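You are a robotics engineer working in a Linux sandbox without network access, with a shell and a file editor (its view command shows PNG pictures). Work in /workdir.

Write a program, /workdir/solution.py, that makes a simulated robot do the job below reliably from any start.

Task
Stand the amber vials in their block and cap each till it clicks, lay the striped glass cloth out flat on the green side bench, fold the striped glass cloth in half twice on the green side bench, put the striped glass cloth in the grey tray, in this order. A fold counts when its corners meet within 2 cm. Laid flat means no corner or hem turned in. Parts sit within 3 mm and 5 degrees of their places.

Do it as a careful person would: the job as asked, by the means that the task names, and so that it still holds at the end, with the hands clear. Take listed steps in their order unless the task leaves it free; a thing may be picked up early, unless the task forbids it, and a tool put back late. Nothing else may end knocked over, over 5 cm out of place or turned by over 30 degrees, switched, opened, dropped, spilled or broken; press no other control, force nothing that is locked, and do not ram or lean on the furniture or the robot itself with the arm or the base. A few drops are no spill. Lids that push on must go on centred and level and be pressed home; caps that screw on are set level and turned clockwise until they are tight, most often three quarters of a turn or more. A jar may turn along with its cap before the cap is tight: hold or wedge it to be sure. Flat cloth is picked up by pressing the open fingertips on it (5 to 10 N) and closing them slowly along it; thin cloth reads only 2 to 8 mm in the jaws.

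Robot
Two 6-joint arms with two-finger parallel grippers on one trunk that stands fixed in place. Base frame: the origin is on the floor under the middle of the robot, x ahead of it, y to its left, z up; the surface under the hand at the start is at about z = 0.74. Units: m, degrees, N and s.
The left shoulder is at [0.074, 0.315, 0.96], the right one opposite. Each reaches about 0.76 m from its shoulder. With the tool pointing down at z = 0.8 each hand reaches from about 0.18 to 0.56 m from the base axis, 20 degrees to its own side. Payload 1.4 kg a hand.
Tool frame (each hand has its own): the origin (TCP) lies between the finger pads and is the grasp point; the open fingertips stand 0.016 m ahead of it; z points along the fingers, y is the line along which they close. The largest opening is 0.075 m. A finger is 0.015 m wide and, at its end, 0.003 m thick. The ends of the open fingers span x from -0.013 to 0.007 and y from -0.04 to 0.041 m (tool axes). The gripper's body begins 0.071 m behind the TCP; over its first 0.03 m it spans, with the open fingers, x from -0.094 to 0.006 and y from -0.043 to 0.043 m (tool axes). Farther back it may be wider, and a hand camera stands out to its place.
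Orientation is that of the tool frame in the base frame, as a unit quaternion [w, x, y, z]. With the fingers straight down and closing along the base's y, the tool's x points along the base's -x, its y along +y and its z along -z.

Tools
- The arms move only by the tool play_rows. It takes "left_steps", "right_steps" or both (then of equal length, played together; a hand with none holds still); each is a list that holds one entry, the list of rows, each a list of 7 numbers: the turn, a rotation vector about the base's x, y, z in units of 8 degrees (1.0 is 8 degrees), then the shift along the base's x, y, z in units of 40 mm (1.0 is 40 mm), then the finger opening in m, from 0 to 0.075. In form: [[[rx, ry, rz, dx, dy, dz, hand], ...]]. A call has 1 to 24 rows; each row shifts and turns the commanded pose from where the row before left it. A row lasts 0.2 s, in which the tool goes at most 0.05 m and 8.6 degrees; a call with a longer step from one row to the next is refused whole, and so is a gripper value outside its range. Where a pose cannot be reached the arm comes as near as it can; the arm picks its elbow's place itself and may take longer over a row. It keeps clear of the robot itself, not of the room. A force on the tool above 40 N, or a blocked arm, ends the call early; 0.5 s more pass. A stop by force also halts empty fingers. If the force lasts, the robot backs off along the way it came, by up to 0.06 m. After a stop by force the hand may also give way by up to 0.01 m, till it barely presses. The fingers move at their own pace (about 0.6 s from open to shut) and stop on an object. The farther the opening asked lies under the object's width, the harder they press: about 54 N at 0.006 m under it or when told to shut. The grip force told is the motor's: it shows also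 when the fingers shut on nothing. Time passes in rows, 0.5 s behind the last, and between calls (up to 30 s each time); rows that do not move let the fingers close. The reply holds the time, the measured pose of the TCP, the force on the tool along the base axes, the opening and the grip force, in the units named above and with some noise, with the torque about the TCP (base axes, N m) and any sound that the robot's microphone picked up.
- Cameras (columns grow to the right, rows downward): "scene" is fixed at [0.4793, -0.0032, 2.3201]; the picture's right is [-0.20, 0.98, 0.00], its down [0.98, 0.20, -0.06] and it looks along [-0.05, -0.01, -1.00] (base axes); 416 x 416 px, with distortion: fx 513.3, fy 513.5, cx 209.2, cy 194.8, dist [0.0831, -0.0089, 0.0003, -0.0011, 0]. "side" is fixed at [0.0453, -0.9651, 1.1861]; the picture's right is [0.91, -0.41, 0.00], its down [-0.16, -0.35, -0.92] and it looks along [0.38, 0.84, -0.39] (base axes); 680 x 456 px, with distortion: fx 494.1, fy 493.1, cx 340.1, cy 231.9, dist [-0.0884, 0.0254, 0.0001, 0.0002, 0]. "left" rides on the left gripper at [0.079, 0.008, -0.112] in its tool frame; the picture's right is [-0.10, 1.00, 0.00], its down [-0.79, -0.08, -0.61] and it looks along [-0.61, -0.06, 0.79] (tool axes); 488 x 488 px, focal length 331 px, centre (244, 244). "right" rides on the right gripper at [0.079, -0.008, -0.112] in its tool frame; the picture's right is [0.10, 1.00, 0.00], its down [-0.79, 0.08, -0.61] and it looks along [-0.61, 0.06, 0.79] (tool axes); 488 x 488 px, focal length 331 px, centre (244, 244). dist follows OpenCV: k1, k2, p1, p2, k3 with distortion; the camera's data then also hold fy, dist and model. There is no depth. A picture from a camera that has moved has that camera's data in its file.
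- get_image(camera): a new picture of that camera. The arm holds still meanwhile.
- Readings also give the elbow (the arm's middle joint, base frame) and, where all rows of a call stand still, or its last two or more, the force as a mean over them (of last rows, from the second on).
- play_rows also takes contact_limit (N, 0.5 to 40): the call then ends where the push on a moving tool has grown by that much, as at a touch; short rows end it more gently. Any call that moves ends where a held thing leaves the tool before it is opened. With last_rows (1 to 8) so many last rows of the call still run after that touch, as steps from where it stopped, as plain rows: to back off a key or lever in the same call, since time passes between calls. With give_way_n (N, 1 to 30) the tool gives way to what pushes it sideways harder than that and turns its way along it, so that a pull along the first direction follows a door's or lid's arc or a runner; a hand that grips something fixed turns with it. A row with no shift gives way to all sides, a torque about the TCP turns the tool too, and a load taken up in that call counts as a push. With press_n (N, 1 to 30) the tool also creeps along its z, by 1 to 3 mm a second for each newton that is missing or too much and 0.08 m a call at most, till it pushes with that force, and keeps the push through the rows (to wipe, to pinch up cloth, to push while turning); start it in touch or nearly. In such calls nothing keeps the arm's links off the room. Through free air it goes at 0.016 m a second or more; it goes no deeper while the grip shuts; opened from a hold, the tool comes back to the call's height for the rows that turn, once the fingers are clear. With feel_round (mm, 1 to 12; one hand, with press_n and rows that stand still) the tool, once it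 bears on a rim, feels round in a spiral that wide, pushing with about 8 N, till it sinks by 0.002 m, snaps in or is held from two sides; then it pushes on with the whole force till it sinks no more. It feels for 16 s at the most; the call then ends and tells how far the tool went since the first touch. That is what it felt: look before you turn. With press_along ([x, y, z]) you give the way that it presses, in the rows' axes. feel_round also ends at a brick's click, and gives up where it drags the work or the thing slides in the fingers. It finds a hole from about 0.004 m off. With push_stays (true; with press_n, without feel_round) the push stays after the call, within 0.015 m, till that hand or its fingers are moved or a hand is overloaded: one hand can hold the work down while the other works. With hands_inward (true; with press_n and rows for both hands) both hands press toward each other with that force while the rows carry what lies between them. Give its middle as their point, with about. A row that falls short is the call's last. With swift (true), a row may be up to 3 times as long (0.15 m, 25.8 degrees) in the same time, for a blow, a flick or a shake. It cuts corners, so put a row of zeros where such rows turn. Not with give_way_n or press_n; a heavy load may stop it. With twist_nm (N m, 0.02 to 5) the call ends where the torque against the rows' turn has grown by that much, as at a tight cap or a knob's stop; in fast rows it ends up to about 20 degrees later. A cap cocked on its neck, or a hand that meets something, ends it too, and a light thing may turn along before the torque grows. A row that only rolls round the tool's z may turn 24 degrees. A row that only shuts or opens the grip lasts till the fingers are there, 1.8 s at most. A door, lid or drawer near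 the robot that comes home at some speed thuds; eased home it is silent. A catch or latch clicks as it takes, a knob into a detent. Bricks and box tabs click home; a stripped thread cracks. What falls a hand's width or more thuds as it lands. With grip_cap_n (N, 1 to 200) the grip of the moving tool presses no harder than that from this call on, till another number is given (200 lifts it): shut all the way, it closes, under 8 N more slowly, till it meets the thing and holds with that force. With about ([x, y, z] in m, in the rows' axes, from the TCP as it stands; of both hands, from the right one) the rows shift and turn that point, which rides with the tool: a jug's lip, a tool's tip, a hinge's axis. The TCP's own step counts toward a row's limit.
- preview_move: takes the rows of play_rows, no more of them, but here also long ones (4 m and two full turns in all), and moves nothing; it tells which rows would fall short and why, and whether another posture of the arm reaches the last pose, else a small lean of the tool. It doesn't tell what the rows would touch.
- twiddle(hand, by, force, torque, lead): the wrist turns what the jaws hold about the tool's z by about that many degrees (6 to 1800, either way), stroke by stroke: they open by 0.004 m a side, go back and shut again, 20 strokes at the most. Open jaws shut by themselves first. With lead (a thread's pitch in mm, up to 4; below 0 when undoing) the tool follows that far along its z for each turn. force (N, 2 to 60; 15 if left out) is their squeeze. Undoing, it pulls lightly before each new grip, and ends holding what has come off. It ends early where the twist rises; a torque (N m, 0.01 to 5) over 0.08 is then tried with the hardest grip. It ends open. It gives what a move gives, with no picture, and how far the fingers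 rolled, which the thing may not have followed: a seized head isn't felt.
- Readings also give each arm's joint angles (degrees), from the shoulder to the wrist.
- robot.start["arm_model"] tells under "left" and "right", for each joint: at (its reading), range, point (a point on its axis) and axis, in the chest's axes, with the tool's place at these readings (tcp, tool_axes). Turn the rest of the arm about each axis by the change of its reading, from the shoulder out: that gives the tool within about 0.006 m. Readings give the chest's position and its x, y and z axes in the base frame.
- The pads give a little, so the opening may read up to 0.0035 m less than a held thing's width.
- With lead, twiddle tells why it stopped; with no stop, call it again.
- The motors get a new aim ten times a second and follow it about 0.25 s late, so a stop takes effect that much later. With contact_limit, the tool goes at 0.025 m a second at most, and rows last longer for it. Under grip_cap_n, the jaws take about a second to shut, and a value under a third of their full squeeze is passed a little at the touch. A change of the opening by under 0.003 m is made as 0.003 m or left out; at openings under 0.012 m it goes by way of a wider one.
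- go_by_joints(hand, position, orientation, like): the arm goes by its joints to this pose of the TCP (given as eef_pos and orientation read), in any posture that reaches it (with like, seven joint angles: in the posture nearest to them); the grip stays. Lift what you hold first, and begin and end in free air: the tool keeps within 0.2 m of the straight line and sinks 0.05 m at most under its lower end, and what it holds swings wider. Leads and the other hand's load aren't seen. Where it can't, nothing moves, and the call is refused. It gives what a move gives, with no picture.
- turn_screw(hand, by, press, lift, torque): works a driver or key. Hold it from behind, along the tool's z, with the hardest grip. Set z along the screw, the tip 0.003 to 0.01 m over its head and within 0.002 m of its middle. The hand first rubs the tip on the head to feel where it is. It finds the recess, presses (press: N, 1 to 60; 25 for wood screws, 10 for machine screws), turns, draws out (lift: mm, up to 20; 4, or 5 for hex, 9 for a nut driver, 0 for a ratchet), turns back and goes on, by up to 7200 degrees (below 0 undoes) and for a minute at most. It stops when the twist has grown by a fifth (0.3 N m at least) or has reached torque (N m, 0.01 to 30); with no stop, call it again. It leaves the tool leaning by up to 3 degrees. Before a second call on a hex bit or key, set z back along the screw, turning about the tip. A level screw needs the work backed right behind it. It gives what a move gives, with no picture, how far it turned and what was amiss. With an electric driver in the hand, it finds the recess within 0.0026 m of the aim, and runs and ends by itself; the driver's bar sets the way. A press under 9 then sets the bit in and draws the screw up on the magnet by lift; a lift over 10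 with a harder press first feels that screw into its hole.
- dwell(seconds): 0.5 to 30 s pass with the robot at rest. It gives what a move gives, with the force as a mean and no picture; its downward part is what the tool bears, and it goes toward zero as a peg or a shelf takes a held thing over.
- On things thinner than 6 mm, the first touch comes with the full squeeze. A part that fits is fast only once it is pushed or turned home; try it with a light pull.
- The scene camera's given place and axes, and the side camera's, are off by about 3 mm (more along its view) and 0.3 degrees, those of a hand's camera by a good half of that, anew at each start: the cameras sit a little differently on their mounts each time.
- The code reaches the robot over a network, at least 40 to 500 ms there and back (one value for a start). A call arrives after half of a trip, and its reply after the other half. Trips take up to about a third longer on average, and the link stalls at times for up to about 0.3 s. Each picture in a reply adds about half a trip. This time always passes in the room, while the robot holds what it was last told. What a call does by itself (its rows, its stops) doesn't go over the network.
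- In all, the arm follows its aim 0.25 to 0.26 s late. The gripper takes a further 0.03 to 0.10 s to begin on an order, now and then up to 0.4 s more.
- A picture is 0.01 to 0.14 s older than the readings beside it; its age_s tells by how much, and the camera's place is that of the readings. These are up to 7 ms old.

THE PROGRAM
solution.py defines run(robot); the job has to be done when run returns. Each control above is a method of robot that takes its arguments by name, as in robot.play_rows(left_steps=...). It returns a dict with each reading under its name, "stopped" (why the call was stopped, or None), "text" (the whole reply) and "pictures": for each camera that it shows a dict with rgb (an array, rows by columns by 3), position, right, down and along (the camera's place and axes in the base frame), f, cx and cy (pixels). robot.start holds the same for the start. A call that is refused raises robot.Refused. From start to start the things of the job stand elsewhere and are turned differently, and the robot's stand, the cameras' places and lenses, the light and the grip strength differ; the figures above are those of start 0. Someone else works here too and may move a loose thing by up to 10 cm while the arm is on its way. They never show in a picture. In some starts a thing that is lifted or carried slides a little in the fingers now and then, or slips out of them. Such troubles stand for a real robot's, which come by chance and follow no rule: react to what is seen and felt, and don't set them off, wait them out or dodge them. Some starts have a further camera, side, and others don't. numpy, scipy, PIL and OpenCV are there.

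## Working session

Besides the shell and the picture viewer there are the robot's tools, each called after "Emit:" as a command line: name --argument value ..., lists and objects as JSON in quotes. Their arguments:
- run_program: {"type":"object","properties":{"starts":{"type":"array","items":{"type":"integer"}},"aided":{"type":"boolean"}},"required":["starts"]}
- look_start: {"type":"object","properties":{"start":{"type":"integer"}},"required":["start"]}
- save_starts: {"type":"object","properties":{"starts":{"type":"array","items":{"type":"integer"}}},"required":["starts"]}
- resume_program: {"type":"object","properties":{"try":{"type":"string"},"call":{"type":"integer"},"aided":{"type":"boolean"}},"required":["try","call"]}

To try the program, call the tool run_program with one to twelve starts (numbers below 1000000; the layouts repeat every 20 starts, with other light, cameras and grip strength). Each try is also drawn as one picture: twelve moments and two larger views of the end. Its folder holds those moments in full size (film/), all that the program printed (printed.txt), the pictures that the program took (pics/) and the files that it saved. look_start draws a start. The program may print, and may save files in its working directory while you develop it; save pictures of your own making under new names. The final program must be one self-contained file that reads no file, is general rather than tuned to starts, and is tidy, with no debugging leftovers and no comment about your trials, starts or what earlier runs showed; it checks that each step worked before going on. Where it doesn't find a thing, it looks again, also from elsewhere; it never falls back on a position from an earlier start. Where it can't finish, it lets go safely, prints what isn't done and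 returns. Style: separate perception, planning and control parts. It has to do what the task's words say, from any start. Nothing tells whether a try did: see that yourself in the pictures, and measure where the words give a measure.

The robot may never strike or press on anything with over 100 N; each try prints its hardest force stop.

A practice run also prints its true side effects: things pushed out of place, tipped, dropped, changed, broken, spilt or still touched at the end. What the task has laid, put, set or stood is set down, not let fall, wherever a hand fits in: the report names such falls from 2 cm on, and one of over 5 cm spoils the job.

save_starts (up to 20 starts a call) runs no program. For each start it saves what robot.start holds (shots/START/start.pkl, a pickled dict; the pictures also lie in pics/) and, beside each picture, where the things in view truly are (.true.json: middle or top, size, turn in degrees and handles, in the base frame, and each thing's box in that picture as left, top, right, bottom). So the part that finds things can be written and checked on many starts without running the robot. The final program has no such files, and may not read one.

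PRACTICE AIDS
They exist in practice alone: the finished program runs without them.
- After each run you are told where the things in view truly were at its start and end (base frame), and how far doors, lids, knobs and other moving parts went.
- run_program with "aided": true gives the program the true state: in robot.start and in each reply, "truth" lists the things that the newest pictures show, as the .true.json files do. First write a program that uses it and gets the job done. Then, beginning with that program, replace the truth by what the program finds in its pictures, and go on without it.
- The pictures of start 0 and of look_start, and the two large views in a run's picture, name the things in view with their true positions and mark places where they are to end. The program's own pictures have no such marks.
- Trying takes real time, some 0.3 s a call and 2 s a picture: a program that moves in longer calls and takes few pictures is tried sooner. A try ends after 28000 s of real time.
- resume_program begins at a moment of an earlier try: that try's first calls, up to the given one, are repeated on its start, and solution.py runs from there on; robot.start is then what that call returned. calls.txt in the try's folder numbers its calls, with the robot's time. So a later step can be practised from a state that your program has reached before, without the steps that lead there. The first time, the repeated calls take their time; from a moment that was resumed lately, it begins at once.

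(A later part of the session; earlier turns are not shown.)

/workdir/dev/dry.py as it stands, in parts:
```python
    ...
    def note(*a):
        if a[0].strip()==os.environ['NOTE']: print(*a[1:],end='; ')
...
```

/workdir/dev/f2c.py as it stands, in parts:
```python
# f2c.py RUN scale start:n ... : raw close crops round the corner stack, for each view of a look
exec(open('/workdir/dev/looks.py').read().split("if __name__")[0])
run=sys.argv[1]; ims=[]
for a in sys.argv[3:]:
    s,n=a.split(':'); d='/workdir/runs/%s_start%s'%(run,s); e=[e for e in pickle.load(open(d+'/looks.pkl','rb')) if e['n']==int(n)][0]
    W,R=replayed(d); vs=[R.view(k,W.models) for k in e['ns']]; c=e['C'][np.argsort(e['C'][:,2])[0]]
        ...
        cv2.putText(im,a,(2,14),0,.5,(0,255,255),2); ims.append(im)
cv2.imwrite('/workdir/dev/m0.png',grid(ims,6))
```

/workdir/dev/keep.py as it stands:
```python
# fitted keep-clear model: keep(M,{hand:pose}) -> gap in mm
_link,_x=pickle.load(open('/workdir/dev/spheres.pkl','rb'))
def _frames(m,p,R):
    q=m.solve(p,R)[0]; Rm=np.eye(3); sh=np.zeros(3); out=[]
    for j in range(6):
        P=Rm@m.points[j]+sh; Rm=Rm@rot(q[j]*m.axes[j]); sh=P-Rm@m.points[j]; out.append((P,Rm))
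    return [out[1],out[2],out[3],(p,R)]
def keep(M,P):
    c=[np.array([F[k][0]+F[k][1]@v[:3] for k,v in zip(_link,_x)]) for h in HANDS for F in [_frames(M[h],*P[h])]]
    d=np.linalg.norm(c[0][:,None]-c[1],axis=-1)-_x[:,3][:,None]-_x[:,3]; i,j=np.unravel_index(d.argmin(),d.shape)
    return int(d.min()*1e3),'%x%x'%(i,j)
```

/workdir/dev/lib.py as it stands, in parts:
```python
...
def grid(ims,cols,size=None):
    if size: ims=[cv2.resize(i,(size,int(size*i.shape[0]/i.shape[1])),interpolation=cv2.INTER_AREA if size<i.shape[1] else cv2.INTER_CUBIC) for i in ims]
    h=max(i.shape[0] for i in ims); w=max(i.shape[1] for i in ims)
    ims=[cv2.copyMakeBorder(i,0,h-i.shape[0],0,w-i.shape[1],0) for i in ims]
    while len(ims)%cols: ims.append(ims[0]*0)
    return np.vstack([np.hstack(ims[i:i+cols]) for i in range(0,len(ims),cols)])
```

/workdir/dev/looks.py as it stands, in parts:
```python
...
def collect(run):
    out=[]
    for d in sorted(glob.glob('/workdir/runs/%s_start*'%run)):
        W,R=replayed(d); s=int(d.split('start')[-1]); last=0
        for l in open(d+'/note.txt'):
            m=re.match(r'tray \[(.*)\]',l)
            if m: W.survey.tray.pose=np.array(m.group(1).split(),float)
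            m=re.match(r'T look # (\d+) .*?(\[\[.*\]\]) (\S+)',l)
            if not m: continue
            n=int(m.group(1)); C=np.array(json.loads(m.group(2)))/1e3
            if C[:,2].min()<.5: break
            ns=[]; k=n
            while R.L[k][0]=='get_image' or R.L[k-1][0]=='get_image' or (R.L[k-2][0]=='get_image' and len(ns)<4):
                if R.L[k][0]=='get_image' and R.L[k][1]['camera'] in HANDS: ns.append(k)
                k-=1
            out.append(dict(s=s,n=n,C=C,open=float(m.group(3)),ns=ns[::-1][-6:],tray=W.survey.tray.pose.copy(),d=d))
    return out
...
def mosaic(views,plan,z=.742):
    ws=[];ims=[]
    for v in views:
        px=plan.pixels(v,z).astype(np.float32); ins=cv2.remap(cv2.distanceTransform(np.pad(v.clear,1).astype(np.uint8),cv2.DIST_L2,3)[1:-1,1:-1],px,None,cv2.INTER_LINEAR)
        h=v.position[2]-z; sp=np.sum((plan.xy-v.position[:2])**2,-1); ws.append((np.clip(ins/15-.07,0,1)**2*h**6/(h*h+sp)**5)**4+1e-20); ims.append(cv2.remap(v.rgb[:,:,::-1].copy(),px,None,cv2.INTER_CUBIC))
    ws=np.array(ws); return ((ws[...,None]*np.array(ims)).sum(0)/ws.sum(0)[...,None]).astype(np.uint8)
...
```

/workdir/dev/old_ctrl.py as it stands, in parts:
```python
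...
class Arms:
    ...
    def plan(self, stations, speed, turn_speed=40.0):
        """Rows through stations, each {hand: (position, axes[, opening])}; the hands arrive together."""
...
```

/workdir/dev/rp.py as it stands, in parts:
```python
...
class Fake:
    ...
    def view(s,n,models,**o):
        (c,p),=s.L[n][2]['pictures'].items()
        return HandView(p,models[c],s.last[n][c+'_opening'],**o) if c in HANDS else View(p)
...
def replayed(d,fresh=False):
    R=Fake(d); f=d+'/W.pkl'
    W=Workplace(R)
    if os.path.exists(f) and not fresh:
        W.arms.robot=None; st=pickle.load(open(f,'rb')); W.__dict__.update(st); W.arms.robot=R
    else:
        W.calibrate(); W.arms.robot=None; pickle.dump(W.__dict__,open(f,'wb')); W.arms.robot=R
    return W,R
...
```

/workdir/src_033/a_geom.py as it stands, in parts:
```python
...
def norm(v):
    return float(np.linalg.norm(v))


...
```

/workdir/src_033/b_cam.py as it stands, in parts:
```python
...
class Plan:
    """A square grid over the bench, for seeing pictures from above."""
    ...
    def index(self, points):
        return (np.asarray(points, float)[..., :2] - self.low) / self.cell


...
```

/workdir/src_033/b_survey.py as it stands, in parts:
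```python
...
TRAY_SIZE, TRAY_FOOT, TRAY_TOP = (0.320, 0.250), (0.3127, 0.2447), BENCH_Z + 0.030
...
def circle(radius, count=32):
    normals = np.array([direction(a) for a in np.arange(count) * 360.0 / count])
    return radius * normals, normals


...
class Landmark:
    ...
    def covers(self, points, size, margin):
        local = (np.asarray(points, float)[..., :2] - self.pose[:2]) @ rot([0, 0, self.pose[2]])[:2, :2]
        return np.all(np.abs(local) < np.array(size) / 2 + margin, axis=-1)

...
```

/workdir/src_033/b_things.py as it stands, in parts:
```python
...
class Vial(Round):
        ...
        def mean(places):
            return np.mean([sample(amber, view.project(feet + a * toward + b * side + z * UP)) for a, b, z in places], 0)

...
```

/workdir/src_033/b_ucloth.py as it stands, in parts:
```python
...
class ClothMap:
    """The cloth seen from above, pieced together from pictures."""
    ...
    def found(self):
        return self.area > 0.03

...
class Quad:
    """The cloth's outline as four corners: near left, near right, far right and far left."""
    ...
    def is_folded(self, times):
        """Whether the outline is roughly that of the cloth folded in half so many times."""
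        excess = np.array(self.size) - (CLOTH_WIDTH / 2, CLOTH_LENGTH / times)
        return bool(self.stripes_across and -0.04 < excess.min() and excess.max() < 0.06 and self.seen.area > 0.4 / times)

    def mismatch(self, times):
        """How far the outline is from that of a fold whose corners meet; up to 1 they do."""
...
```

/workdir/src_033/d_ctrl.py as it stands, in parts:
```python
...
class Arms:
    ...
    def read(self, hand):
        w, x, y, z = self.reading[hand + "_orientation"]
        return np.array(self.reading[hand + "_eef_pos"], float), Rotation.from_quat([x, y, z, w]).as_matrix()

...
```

```bash
cd /workdir && python3 dev/sm.py 033 | grep -v "TRIAL" | cut -c1-210; cat dev/dry.py
```

```text
532 vials@289.9 #269 -> .27 [151 234 122 236.] [ 0 0 .15 -.32] 53 23  
   hang[0.62] o1.9 tail(0.92) o2.2 taut0.559 keep l apex(0.95) o2.2 taut0.422 #336 -> .98 [464 326 446 324.] [.94 .92 .91 .48] 18 5  
   edge[0.94,0.92]s1 o2.4/2.2 taut0.420 #364 -> .98 [466 322 452 319.] [.89 .94 .92 0 ] 16 1  
   IRON 3 #384 -> 1.00 [469 327 453 328.] [.91 .92 .91 .52] 17 5  
   IRON 3 #402 -> .99 [467 327 451 324.] [.87 .91 .9 .28] 20 4  
   edge[0.87,0.91]s1 o2.4/2.2 taut0.414 #431 -> .97 [464 322 450 325.] [.87 .87 .9 .29] 20 3  
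   IRON 3 #450 -> .99 [466 326 453 331.] [.89 .95 .93 .58] 18 4  
   FOLD 1 o2.2/2.2 #471 -> [5, 27] mm1.47 
   edge[0.96,0.68]s1 o2.4/2.4 taut0.429 #632 -> .45 [470 165 439 137.] [.04 .39 .65 0 ] 11 8  
   edge[0.0,0.65]s-1 o4.3/2.7 taut0.423 #657 -> .45 [468 158 460 121.] [ .9 .89 .71 -.37] 20 5  
   edge[0.9,0.89]s1 o2.4/2.2 taut0.430 #687 -> .47 [468 160 465 126.] [ .32 -.02 .5 .14] 21 4  
   hang[0.5] o3.8 tail(0.63) o2.4 taut0.448 tail(0.0) tail(0.89) o1.9 taut0.441 tail(-0.05) tail(-0.11) o1.9 taut0.516 keep l apex(0.93) o2.4 taut0.409 #825 -> .84 [467 329 432 236.] [ .89 .9 .54 -.89] 21 9 
533 vials@333.2 #323 -> .25 [185 226 235 107.] [-.29 0 0 .6 ] 34 42  
   hang[0.6] {stopped in row 7 (right hand} o1.9 tail(-0.14) tail(0.0) o2.3 taut0.499 keep l apex(0.93) o2.3 taut0.351 #403 -> .79 [377 332 388 30.] [ .74 .91 .61 -.04] 26 11  
   edge[0.74,0.91]s1 o3.0/1.9 taut0.334 #433 -> .81 [368 328 417 302.] [.84 .91 .89 0 ] 24 12  
   edge[0.84,0.91]s1 o3.4/1.9 taut0.330 #461 -> .81 [376 325 406 304.] [.78 .92 .87 0 ] 17 10  
   edge[0.78,0.92]s1 o3.4/0.0 [TROUBLE the fingers did not catch the cloth] #480 -> .79 [350 322 412 298.] [.83 .7 .94 0 ] 20 8  
   hang[0.94] o2.7 tail(-0.35) tail(0.4) o2.7 taut0.534 keep r apex(0.66) {stopped in row 3 (left hand)} [TROUBLE tip the hands were stopped: stopped in row 3 (left h] apex(0.77) o1.9 taut0.404 #572 -> .96 [426
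   IRON 1 #592 -> .97 [469 282 448 332.] [ .9 0 .77 -.33] 44 13  
   FOLD 1 o2.3/2.3 #614 -> [15, 10] mm1.25 
   FOLD 2 0.06 B 0.0 o3.4 #700 -> 49 mm1.96 
   STOW o1.9 #735 -> 36 mm2.44
534 vials@355.5 #291 -> .27 [100 276 165 242.] [0 0 .81 .12] 35 15  
   hang[0.81] o2.2 tail(0.92) o1.9 taut0.573 keep l apex(0.92) o2.6 taut0.422 #356 -> .97 [469 332 464 314.] [.92 .88 .39 .51] 14 13  
   edge[0.92,0.88]s1 o2.2/2.2 taut0.432 #386 -> 1.00 [464 325 480 328.] [.93 .44 .9 .89] 8 6  
   edge[0.89,0.9]s-1 o1.6/2.6 taut0.446 #416 -> 1.00 [466 333 468 319.] [.92 .93 .88 .04] 10 4  
   edge[0.92,0.93]s1 o2.2/2.2 taut0.427 #446 -> .99 [468 328 470 324.] [.84 .93 .82 .75] 6 2  
   FOLD 1 o2.2/2.2 #467 -> [4, 15] mm0.92 
   edge[0.92,0.22]s-1 o2.6/2.6 taut0.431 #600 -> .51 [384 239 458 159.] [ .73 -.05 .24 .18] 27 18  
   edge[0.73,0.0]s1 o2.2/1.9 taut0.440 #629 -> .55 [469 196 476 16.] [.39 .26 .88 .5 ] 24 12  
   edge[0.5,0.88]s-1 o1.9/1.6 taut0.434 #658 -> .99 [472 334 462 322.] [.91 .93 .82 .78] 10 9  
   FOLD 1 o2.2/2.2 #678 -> [24, 5] mm2.02 
   FOLD 2 0.048 B 0.0 o3.8 #710 -> 37 mm2.50 
   STOW {stopped in row 8 (right hand} o2.6 #746 -> 32 mm2.37
535 vials@427.6 #342 -> .24 [101 261 109 235.] [-.12 0 .43 0 ] 50 20  
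   hang[0.43] o1.4 tail(0.94) o2.0 taut0.577 keep r apex(None) apex(None) #396 -> .56 [550 311 446 27.] [ 0 -.14 .95 0 ] 105 7  
   edge[0.0,0.95]s-1 o2.6/2.3 taut0.421 #422 -> .94 [471 329 458 294.] [ .94 .94 .71 -.17] 16 9  
   edge[0.94,0.94]s1 o2.3/2.3 taut0.434 #452 -> 1.00 [468 328 476 33.] [.9 .95 .92 .89] 6 3 flat 
   FOLD 1 o2.3/2.3 #473 -> [11, 7] mm0.62 
   edge[0.95,0.6]s1 o3.5/2.3 taut0.434 #635 -> .50 [470 162 464 141.] [-.03 .06 0 .91] 14 1  
   edge[0.91,-0.21]s-1 o2.6/4.1 taut0.429 #661 -> .48 [477 130 468 154.] [.87 .72 0 .52] 25 6  
   edge[0.87,0.72]s1 o2.3/3.2 taut0.431 #691 -> .45 [445 156 469 142.] [.73 .71 .9 .66] 14 8  
   edge[0.73,0.71]s1 o3.5/8.4 taut0.413 #721 -> .46 [449 160 462 145.] [.62 .06 .07 .75] 16 7  
   hang[0.75] o2.9 tail(0.04) tail(0.0) o8.4 taut0.538 keep r apex(0.81) o2.6 taut0.440 #798 -> .50 [ 4 517 464 331.] [.05 .05 0 .77] 20 11  
   hang[0.77] o2.6 tail(0.38) tail(0.0) o2.3 taut0.584 keep r apex(0.87) o2.3 taut0.426 #875 -> .45 [ 4 565 458 308.] [0 0 0 .87] 11 18 
536 vials@440.1 #279 -> .24 [111 232 168 218.] [ 0 -.06 .43 -.04] 34 26  
   hang[0.43] o2.1 tail(0.79) o2.1 taut0.565 keep l apex(0.96) o2.5 taut0.413 #343 -> .96 [471 320 452 33.] [.92 .92 .45 .56] 11 12  
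   edge[0.92,0.92]s1 o2.3/1.9 taut0.424 #371 -> .98 [464 334 468 33.] [.92 .96 .9 .95] 10 5 flat 
   FOLD 1 {stopped in row 7 (left hand)} o2.1/2.5 #396 -> [8, 12] mm0.66 
537 vials@475.8 #382 -> .27 [127 258 162 246.] [ .02 -.41 0 .12] 34 42  
   hang[0.12] o4.0 tail(0.39) tail(0.19) o1.9 taut0.448 tail(0.0) tail(0.06) o2.5 taut0.564 keep r apex(None) apex(None) #483 -> .56 [565 13 445 318.] [0 0 0 .98] 107 18  
   edge[0.98,0.0]s-1 o2.1/3.2 taut0.411 #512 -> .98 [450 323 462 33.] [.9 .12 .61 .87] 20 4  
   IRON 1 #532 -> 1.00 [462 326 462 332.] [.91 .72 .65 .92] 11 4  
   IRON 1 #549 -> 1.00 [460 326 468 332.] [.92 .73 .8 .89] 12 2  
   FOLD 1 o2.2/2.1 #569 -> [10, 26] mm1.63 
   edge[0.96,-0.86]s1 o2.9/3.0 taut0.423 #711 -> .48 [475 116 465 168.] [.09 .31 .65 .62] 30 11  
   edge[0.62,0.65]s-1 o2.1/3.2 taut0.580 #745 -> .57 [443 21 571 314.] [.92 0 0 0 ] 88 25  
   edge[0.92,0.0]s1 {stopped in row 4 (left hand)} [TROUBLE the hands were stopped: stopped in row 4 (left hand)] #764 -> .56 [425 27 577 315.] [.86 0 0 .12] 81 27  
   edge[0.86,0.0]s1 o2.4/2.2 taut0.402 #795 -> .93 [454 304 457 318.] [.77 .48 0 .84] 15 5  
   IRON 2 #814 -> .93 [454 308 453 318.] [.78 .47 .3 .88] 17 5  
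   IRON 2 #831 -> .95 [456 310 459 32.] [.82 .45 0 .91] 12 4  
   edge[0.91,-0.3]s-1 o2.2/2.1 taut0.429 #859 -> .97 [459 322 460 33.] [.89 .81 .26 .75] 17 5  
   edge[0.89,0.81]s1 o2.1/2.9 taut0.409 #888 -> .95 [452 312 460 318.] [.85 .56 .54 .9 ] 15 6  
   FOLD 1 o2.2/2.2 #910 -> [14, 12] mm2.42 
   FOLD 2 0.06 C 0.0 o3.7 #938 -> 69 mm1.12 
   STOW {stopped in row 9 (right hand} o2.7 #979 -> 35 mm1.31
538 vials@348.4 #286 -> .26 [140 240 148 233.] [ .06 -.2 -.02 -.29] 32 29  
   hang[0.06] o2.0 tail(0.77) o2.1 taut0.522 keep l apex(0.96) o2.4 taut0.419 #350 -> .93 [468 335 466 267.] [.92 .95 .75 .34] 23 5  
   edge[0.92,0.95]s1 o2.4/2.2 taut0.426 #379 -> .98 [466 323 466 334.] [.91 .95 .9 .75] 11 8  
   FOLD 1 {stopped in row 7 (right hand} o2.1/2.2 #406 -> [8, 18] mm0.68 
   edge[0.95,-0.18]s-1 o2.4/2.9 taut0.439 #570 -> .58 [389 136 470 325.] [.92 .54 .26 .4 ] 36 48  
   edge[0.92,0.54]s1 o2.2/2.8 taut0.462 #603 -> .63 [476 123 462 324.] [.6 .64 .58 .85] 22 37  
   edge[0.6,0.64]s1 o2.5/2.1 taut0.478 #634 -> .67 [496 146 450 315.] [-.34 .77 .75 .82] 7 9  
   edge[0.82,0.75]s-1 o2.2/2.4 taut0.416 #664 -> .98 [466 323 466 331.] [.92 .86 .85 .59] 11 6  
   edge[0.92,0.86]s1 o2.4/2.1 taut0.418 #693 -> .97 [462 319 466 327.] [.83 .9 .89 .84] 9 4 flat 
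   FOLD 1 o2.2/2.5 #713 -> [26, 14] mm6.57 
   FOLD 2 0.06 C 0.015 o2.7 #738 -> 60 mm2.07 
   STOW o2.7 #774 -> 62 mm1.94
539 vials@538.9 #365 -> .26 [148 262 112 23.] [0 0 .31 0 ] 45 25  
   hang[0.51] o2.4 tail(0.57) o1.2 taut0.536 keep l apex(0.91) o2.4 taut0.375 #432 -> .97 [467 330 464 306.] [.91 .92 .91 .57] 14 11  
   edge[0.91,0.92]s1 o2.4/2.0 taut0.425 #460 -> .99 [466 328 468 322.] [.93 .93 .92 .87] 9 3 flat 
   FOLD 1 o2.0/2.0 #480 -> [4, 13] mm0.79 
   edge[0.97,0.0]s1 o3.2/2.4 taut0.424 #617 -> .46 [469 131 465 149.] [.34 .05 .78 .82] 13 5  
   edge[0.82,0.78]s-1 o2.4/2.4 taut0.428 #647 -> .49 [474 160 464 162.] [.87 .92 .51 .95] 11 7  
   edge[0.87,0.92]s1 o2.0/5.2 taut0.431 #675 -> .49 [466 162 466 16.] [.4 .96 .84 .82] 6 3  
   edge[0.82,0.84]s-1 o1.2/2.4 taut0.434 #703 -> .97 [468 326 466 324.] [.9 .89 .8 .93] 7 5 flat 
   FOLD 1 o2.8/2.4 #723 -> [19, 19] mm3.23 
   FOLD 2 0.06 A 0.015 o6.0 #748 -> 29 mm2.01 
   STOW o3.2 #787 -> 35 mm2.37
540 vials@421.6 #304 -> .24 [114 208 166 222.] [0 0 .43 .31] 44 26  
   hang[0.68] o2.0 tail(0.92) o0.0 [TROUBLE tip the fingers did not catch the cloth] tail(0.26) o2.6 taut0.566 keep l apex(0.96) o2.6 taut0.417 #389 -> .98 [470 332 466 314.] [.91 .93 .86 .52] 10 6  
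   edge[0.91,0.93]s1 o2.3/2.0 taut0.425 #418 -> .96 [462 330 448 295.] [.94 .96 .85 0 ] 29 16  
   IRON 3 #437 -> .97 [463 332 428 318.] [ .94 .95 .87 -.75] 28 4  
   IRON 3 #455 -> .97 [463 331 432 312.] [ .96 .96 .84 -.64] 25 2  
   edge[0.96,0.96]s1 o2.3/2.6 taut0.423 #484 -> .99 [462 332 470 318.] [.92 .96 .88 .67] 13 5  
   FOLD 1 o2.3/2.3 #504 -> [3, 9] mm1.18 
   edge[0.92,0.2]s-1 o2.6/2.6 taut0.427 #605 -> .49 [474 154 468 166.] [.73 .92 .62 .69] 5 6  
   edge[0.73,0.92]s1 o2.3/4.0 taut0.440 #634 -> .48 [468 150 462 166.] [.72 .1 .74 0 ] 8 6  
   edge[0.0,0.74]s-1 o2.3/2.6 taut0.431 #662 -> .58 [381 292 468 164.] [ .02 -.11 .9 .25] 35 40  
   edge[0.25,0.9]s-1 o2.6/2.3 taut0.441 #692 -> .58 [371 302 486 15.] [ .02 -.11 .49 .59] 21 33  
   edge[0.59,-0.44]s-1 o2.6/2.6 taut0.461 #719 -> .58 [366 290 497 14.] [ .04 -.13 .06 .23] 25 39  
   hang[0.23] o3.0 tail(0.0) tail(0.89) o2.3 taut0.451 tail(0.38) tail(0.35) o2.6 taut0.569 keep r apex(None) apex(None) #817 -> .56 [576 3 430 32.] [.01 0 0 .54] 72 4 
541 vials@375.0 #317 -> .23 [146 166 113 245.] [0 0 0 .4] 69 8  
   hang[0.42] o2.6 tail(0.95) o0.0 [TROUBLE tip the fingers did not catch the cloth] tail(0.66) o0.0 [TROUBLE tip the fingers did not catch the cloth] tail(0.89) o2.0 taut0.540 keep l apex(None) apex(None) #406
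   edge[0.0,0.95]s-1 o2.5/2.5 taut0.412 #436 -> .99 [469 330 474 318.] [.92 .94 .89 .71] 10 4  
   edge[0.92,0.94]s1 {stopped in row 3 (right hand} [TROUBLE the hands were stopped: stopped in row 3 (right hand] #458 -> .93 [412 338 480 312.] [-.99 .96 .94 .87] 17 25  
   edge[0.87,0.94]s-1 o2.0/2.3 taut0.418 #487 -> .98 [464 315 468 326.] [.93 .15 .9 .89] 18 5  
   IRON 1 #504 -> 1.00 [454 334 472 328.] [.95 .63 .9 .91] 17 4  
   IRON 1 #523 -> 1.00 [454 334 472 328.] [.91 .65 .9 .89] 17 4  
   edge[0.89,0.9]s-1 o2.1/2.3 taut0.431 #552 -> 1.00 [464 332 472 326.] [.92 .87 .92 .88] 9 4 flat 
   FOLD 1 o2.1/2.1 #574 -> [17, 3] mm1.39 
   FOLD 2 0.048 C 0.015 o2.9 #695 -> 87 mm1.99 
   STOW o3.2 #728 -> 17 mm1.65
542 vials@416.6 #275 -> .25 [121 248 148 228.] [0 .29 0 .24] 42 34  
   hang[0.31] o1.9 tail(0.81) o1.9 taut0.549 keep l apex(0.93) o2.5 taut0.408 #347 -> .97 [463 330 464 32.] [.93 .93 .92 .83] 8 6 flat 
   FOLD 1 o2.2/2.2 #367 -> [4, 5] mm0.87 
   edge[0.94,0.91]s1 o1.9/8.1 taut0.442 #466 -> .50 [459 153 452 174.] [.36 .02 .6 .76] 20 10  
   edge[0.76,0.6]s-1 o2.5/2.5 taut0.424 #495 -> .56 [380 150 466 274.] [.07 .19 .46 .58] 36 43  
   edge[0.58,-0.51]s-1 o2.5/2.8 taut0.442 #524 -> .57 [383 138 480 275.] [ 0 -.04 .58 .84] 47 38  
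   edge[0.84,0.58]s-1 o2.8/3.7 taut0.457 #554 -> .57 [390 132 478 264.] [ 0 -.04 .36 .26] 56 36  
   hang[0.36] {stopped in row 2 (right hand} o3.7 tail(0.0) tail(-0.18) o0.0 [TROUBLE tip the fingers did not catch the cloth] tail(-0.34) [TROUBLE tip the cloth is out of reach] tail(-0.52) o2.2 taut0.442 tail
   FOLD 1 o2.2/2.2 #757 -> [26, 15] mm1.90 
   FOLD 2 0.048 C 0.0 o2.2 #783 -> 43 mm1.30 
   STOW {stopped in row 7 (right hand} o1.9 #824 -> 46 mm1.19
543 vials@401.0 #325 -> .25 [155 144 242 167.] [.12 0 0 .69] 63 15  
   hang[0.69] o2.3 tail(0.76) o1.9 taut0.563 keep l apex(0.94) o2.3 taut0.416 #393 -> .97 [416 335 468 328.] [.9 0 .8 .74] 43 6  
   IRON 1 #412 -> .98 [414 337 468 33.] [.9 0 .8 .67] 46 6  
   IRON 1 #429 -> .98 [412 342 464 33.] [.94 0 .86 .84] 47 6  
   edge[0.84,0.86]s-1 o2.3/2.3 taut0.423 #458 -> .98 [414 341 464 326.] [.92 0 .87 .88] 47 5  
   IRON 1 #478 -> .98 [414 345 466 328.] [.91 0 .9 .91] 47 6  
   IRON 1 #495 -> .98 [414 345 464 33.] [.91 0 .92 .92] 48 5  
   FOLD 1 o2.3/1.9 #516 -> [8, 6] mm0.71 
# kinematic dry run of the cloth primitives with a painted cloth
exec(open('/workdir/dev/rp.py').read())
import json,traceback
def truth(*a): pass
def show(*a): pass
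def mark_places(*a): pass
exec(open('/workdir/dev/keep.py').read())
def gap(P,o): return keep(M,P)
def vary(*a): pass
def closed(*a): pass
def closeup(*a): pass
def hanging(*a): pass
LENGTHS=[]
CC=[0]
if os.environ.get('NOTE'):
    def note(*a):
        if a[0].strip()==os.environ['NOTE']: print(*a[1:],end='; ')
CAL=pickle.load(open('/workdir/runs/016_start4/cal.pkl','rb'))
class Bot:
    class Refused(Exception): pass
    def __init__(s):
        s.start=CAL['start']; s.r=dict(s.start); s.r['t']=0; s.M={h:ArmModel(s.start,h) for h in HANDS}; s.poly=None; s.W=None; s.bad=[]; s.taut=.55; globals()['M']=s.M; s.gap=(999,''); s.trunk=(999,''); s.lean=0
    def play_rows(s,**k):
        r=s.r=dict(s.r,stopped=None,text=''); tr={}
        for h in HANDS:
            if h+'_steps' not in k: continue
            tr[h]=[]
            w,x,y,z=r[h+'_orientation']; Rm=Rotation.from_quat([x,y,z,w]).as_matrix(); p=np.array(r[h+'_eef_pos'])
            for row in k[h+'_steps'][0]:
                p=p+np.array(row[3:6])*.04; Rm=rot(np.radians(np.array(row[:3])*8))@Rm
                tr[h].append((p,Rm))
                if s.M[h].solve(p,Rm)[1]<-.3: s.bad.append((h,np.round(p,2).tolist(),round(s.M[h].solve(p,Rm)[1],1)))
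            x,y,z,w=Rotation.from_matrix(Rm).as_quat(); r[h+'_orientation']=[w,x,y,z]; r[h+'_eef_pos']=p; r[h+'_opening']=max(row[6],.004)
        n=len(next(iter(tr.values())))
        for i in list(range(0,n,2))+[n-1]:
            P={h:tr[h][i] if h in tr else (np.array(r[h+'_eef_pos']),Rotation.from_quat(np.roll(r[h+'_orientation'],-1)).as_matrix()) for h in HANDS}
            g=gap(P,max(r['left_opening'],r['right_opening'])); who='@'+'/'.join('%s%d'%(f.name[:4],f.lineno) for f in traceback.extract_stack() if 'e_ucloth' in f.filename)[-16:]+':%d/%d'%(i,n)
            s.gap=min(s.gap,(g[0],g[1]+who))
            for p,Rm in P.values():
                b=p-.245*Rm[:,2]; s.trunk=min(s.trunk,(int(1e3*np.hypot(b[0],max(abs(b[1])-.08,0))),who)); s.lean=max(s.lean,int(np.degrees(np.arccos(-Rm[2,2]))))
        r['t']+=.2*len(next(v for n,v in k.items() if 'steps' in n)[0])+.8
        return r
    def go_by_joints(s,**k): return s.r
    def get_image(s,camera):
        if camera=='scene': return dict(s.r,pictures={camera:dict(rgb=np.full((416,416,3),(110,150,118),np.uint8),position=(.48,0,2.3),right=(0,1,0),down=(1,0,0),along=(0,0,-1),f=513,cx=208,cy=208)})
        A=s.W.arms; m=A.model[camera]; p,Rm=A.read(camera); ax=Rm@m.seat[1]
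        pic=dict(rgb=np.full((488,488,3),(110,150,118),np.uint8),position=p+Rm@m.seat[0],right=ax[:,0],down=ax[:,1],along=ax[:,2],f=331,cx=244,cy=244)
        v=HandView(pic,m,.075); (c,sx,sy,psi)=s.poly
        P=v.on_plane(np.stack(np.meshgrid(np.arange(488),np.arange(488)),-1),.742)-c; P=P@rot([0,0,np.radians(psi)]); ins=(abs(P[...,0])<sx/2)&(abs(P[...,1])<sy/2)
        pic['rgb'][ins]=(200,190,180); pic['rgb'][ins&((P[...,0]+sx/2)%.056<.009)]=(160,50,45)
        return dict(s.r,pictures={camera:pic})
def setup(k):
    T=json.load(open(glob.glob('/workdir/shots/%d/**/*scene*.true.json'%k,recursive=True)[0])); T=T if isinstance(T,list) else T.get('things',T)
    g=lambda n:[t for t in T if n in t['name']][-1]; c=lambda t:np.array(t.get('centre',t.get('top')))
    B=Bot(); W=B.W=Workplace(B); S=W.survey=Survey(W.models); b,t=g('block'),g('tray')
    turn=lambda t:np.radians(([v for n,v in t.items() if 'turn' in n or 'yaw' in n][0]+90+90)%180-90)
    S.bench.put((c(b)[0]-.2,0,0)); S.block.put((*c(b)[:2],turn(b))); S.tray.put((*c(t)[:2],turn(t))); S.ends=(c(b)[1]-1.06,c(b)[1]+.32)
    Mover.find=lambda s:None
    return B,W,ClothWork(W)
def attempt(B,name,f):
    B.bad=[]; t=B.r['t']; B.gap=(999,''); B.trunk=(999,''); B.lean=0
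    try: f(); res=''
    except Trouble as e: res='TROUBLE %s'%e
    except Exception: res=traceback.format_exc()[-600:]
    return ' %s %ds g%d%s t%d%s l%d %s%s'%(name,B.r['t']-t,*(B.gap if B.gap[0]<12 else (B.gap[0],'')),*(B.trunk if B.trunk[0]<195 else (B.trunk[0],'')),B.lean,res,B.bad[:1] or '')
FLIP=[False]
def tell_quad(q): pass
def vial_gap(B,W):
    return 0
if __name__=='__main__':
  for k in [int(a) for a in sys.argv[1:]]:
    B,W,C=setup(k); out=[]; CC[0]=C
    def lookq(c,sx,sy,psi=0,y=None): B.poly=(c,sx,sy,psi); return C.look(y and "left")
    ap=C.tips.apart; C.tips.apart=lambda:min(ap(),B.taut)
    def act(kind,c,sx,sy,taut=9,side=0):
        m=lookq(c,sx,sy).seen; B.taut=taut
        G=single_grasps(m,W.models) if kind=='hang' else [g for g in edge_grasps(m) if g.side==side]
        if kind=='deep':
            for g in G: g.tips['left'].match=.3
        P=SpreadPlan(W.models); P.wide=.045; ch=P.best_of(G,C.room())
        if ch is None: raise Trouble('no grasp %d'%len(G))
        if kind=='hang': B.poly=(vec(.43,0,BENCH_Z),.1,.2,0)
        C.hang(*ch,.045) if kind=='hang' else C.spread_by(*ch,.045); B.taut=9
    out.append(attempt(B,'room',C.make_room))
    def apex(self,held):
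        t=copy.copy(self.tips[0]) if self.found() else Tip.__new__(Tip); t.point=held+.46*direction(-55); t.long=direction(125); t.short=direction(-145); t.inward=unit(t.long+t.short); t.match=.9; B.taut=.43; return t
    ClothMap.end_of_upper_hem=apex
    if not os.environ.get('FOLDS'):
        for y in (.1,-.1): out.append(attempt(B,'hang',lambda:act('hang',C.spot(y,y),.18,.25,.55)))
        for n in (1,-1): out.append(attempt(B,'edge%d'%n,lambda:act('edge',C.spot(),.336,.474,.43,n)))
        def unf(c,sx,sy):
            P=SpreadPlan(W.models); g,pl=P.choose(lookq(c,sx,sy),C.room()); assert P.wide<.04; B.taut=.43 if len(pl)>1 else .55; LENGTHS[:]=[.555]
            C.hang(g,pl,P.wide) if len(pl)==1 else C.spread_by(g,pl,P.wide); B.taut=9
        out.append(attempt(B,'unf1',lambda:unf(C.crease+(.07,0,0),.168,.474))); out.append(attempt(B,'unf2',lambda:unf(C.crease+(.07,.118,0),.174,.237)))
        q=lookq(C.spot(),.336,.474)
        for n in range(4): out.append(attempt(B,'tw%d'%n,lambda:C.smooth_corner(*q.true_corner(n))))
    out.append(attempt(B,'f1',lambda:C.fold_lengthwise(lookq(C.spot(),.336,.474))))
    mid=C.crease+(.07,0,0)
    if os.environ.get('TRIAL'):
        class _L: n=0
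        _R=[_L]; START=1; tell=lambda *a:None; cloth_truth=lambda:(None,None); mosaic=lambda v,p:np.zeros((400,400,3),np.uint8); _v,_t,_d=vary,tell_quad,SpreadPlan.is_done
        exec(open('/workdir/dev/e33.py').read()); vary,tell_quad,SpreadPlan.is_done=_v,_t,_d; os.chdir('/tmp')
        for i in range(5): out.append(attempt(B,'\ntrial'+WAYS[0],lambda:trial(C,lookq(mid,.168,.474,0,.1))))
    out.append(attempt(B,'f2',lambda:C.fold_across(lookq(mid,.168,.474,0,.1))))
    out.append(attempt(B,'stow',lambda:C.stow(lookq(mid+(0,.118,0),.174,.237,0,.1))))
    out.append(attempt(B,'lookt',lambda:C.look('right')))
    if k%2: out.append(attempt(B,'room2',C.make_room))
    out.append(attempt(B,'back',lambda:(C.put_back(C.tray),C.put_back(C.block))))
    print(k,'edge %.2f mid %.2f'%(C.edge,C.centre[1]),'|'.join(out),flush=True)
```

```bash
cd /workdir && cat > dev/t_v3.py <<'E'
# collects twice-folded looks: ClothMap + truth -> dev/cache/two_RUN.pkl
exec(open('/workdir/dev/looks.py').read().split("if __name__")[0])
import re
for run in sys.argv[1:]:
    out=[]
    for d in sorted(glob.glob('/workdir/runs/%s_start*'%run)):
        if not os.path.exists(d+'/looks.pkl'): continue
        tags={}; st=None
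        for l in open(d+'/note.txt',errors='ignore'):
            if l.startswith(('FOLD','STOW','BRUSH','V ','TRIAL','IRON')): st=l[:6].strip()
            if l.startswith('T look'): tags[int(l.split()[3])]=st
        E=[e for e in pickle.load(open(d+'/looks.pkl','rb')) if tags.get(e['n']) in('FOLD 2','STOW','STOW 5','STOW 4','BRUSH') and e['C'] is not None and np.ptp(e['C'],axis=0).max()<.15]
        if not E: continue
        W,R=replayed(d)
        for e in E:
            S=W.survey; S.tray.pose,S.block.pose=e['tray'],e['block']; vs=[R.view(k,W.models) for k in e['ns']]
            m=ClothMap(vs,S)
            if not m.found() or S.tray.covers(m.outline,TRAY_SIZE,0.015).sum()>25: m=ClothMap(vs,S,in_tray=True)
            if not m.found(): continue
            c=m.cells.mean(0); plan=Plan(c[:2]-(.11,.15),c[:2]+(.11,.15),.001); m.survey=None
            out.append(dict(id='%s:%d'%(d[-3:],e['n']),tag=tags[e['n']][:4],C=e['C'],m=m.__dict__,im=mosaic(vs,plan,.746)[:220,:300],plan=plan.__dict__))
            out[-1]['m']['plan']=m.plan.__dict__
    pickle.dump(out,open('/workdir/dev/cache/two_%s.pkl'%run,'wb')); print(run,len(out))
E
python3 dev/t_v3.py 030 031 032 033 & python3 dev/t_v3.py 028; wait
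```

```text
028 9
030 6
031 12
032 24
033 14
```

```bash
cd /workdir && cat > dev/t_v4.py <<'E'
exec(open('/workdir/dev/rp.py').read())
dm=lambda c,k=3:int(1e3*max(np.linalg.norm((a-b)[:k]) for a in c for b in c))
def load(*runs):
    out=[]
    for r in runs:
        for e in pickle.load(open('/workdir/dev/cache/two_%s.pkl'%r,'rb')):
            m=ClothMap.__new__(ClothMap); m.__dict__.update(e['m']); p=Plan.__new__(Plan); p.__dict__.update(m.plan); m.plan=p; e['m']=m; e['q']=Quad(m)
            p=Plan.__new__(Plan); p.__dict__.update(e['plan']); e['plan']=p; e['d3'],e['d2']=dm(e['C']),dm(e['C'],2)
            if e['q'].is_folded(2): out.append(e)
    return sorted(out,key=lambda e:e['d3'])
if __name__=='__main__':
    E=load(*sys.argv[1:]); ims=[]
    for e in E:
        im=e['im'][10:215,130:295].copy()
        for p in e['C']: cv2.circle(im,tuple((e['plan'].index(p)[::-1]-(130,10)).astype(int).tolist()),3,(255,0,0),1)
        cv2.putText(im,'%s %d/%d %.1f'%(e['id'],e['d3'],e['d2'],e['q'].mismatch(2)),(1,12),0,.42,(0,0,0),3); cv2.putText(im,'%s %d/%d %.1f'%(e['id'],e['d3'],e['d2'],e['q'].mismatch(2)),(1,12),0,.42,(0,255,255),1); ims.append(im)
    cv2.imwrite('/workdir/dev/m0.png',grid(ims[:54],9)); print(len(E))
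E
python3 dev/t_v4.py 030 031 032 033
```

```text
54
```

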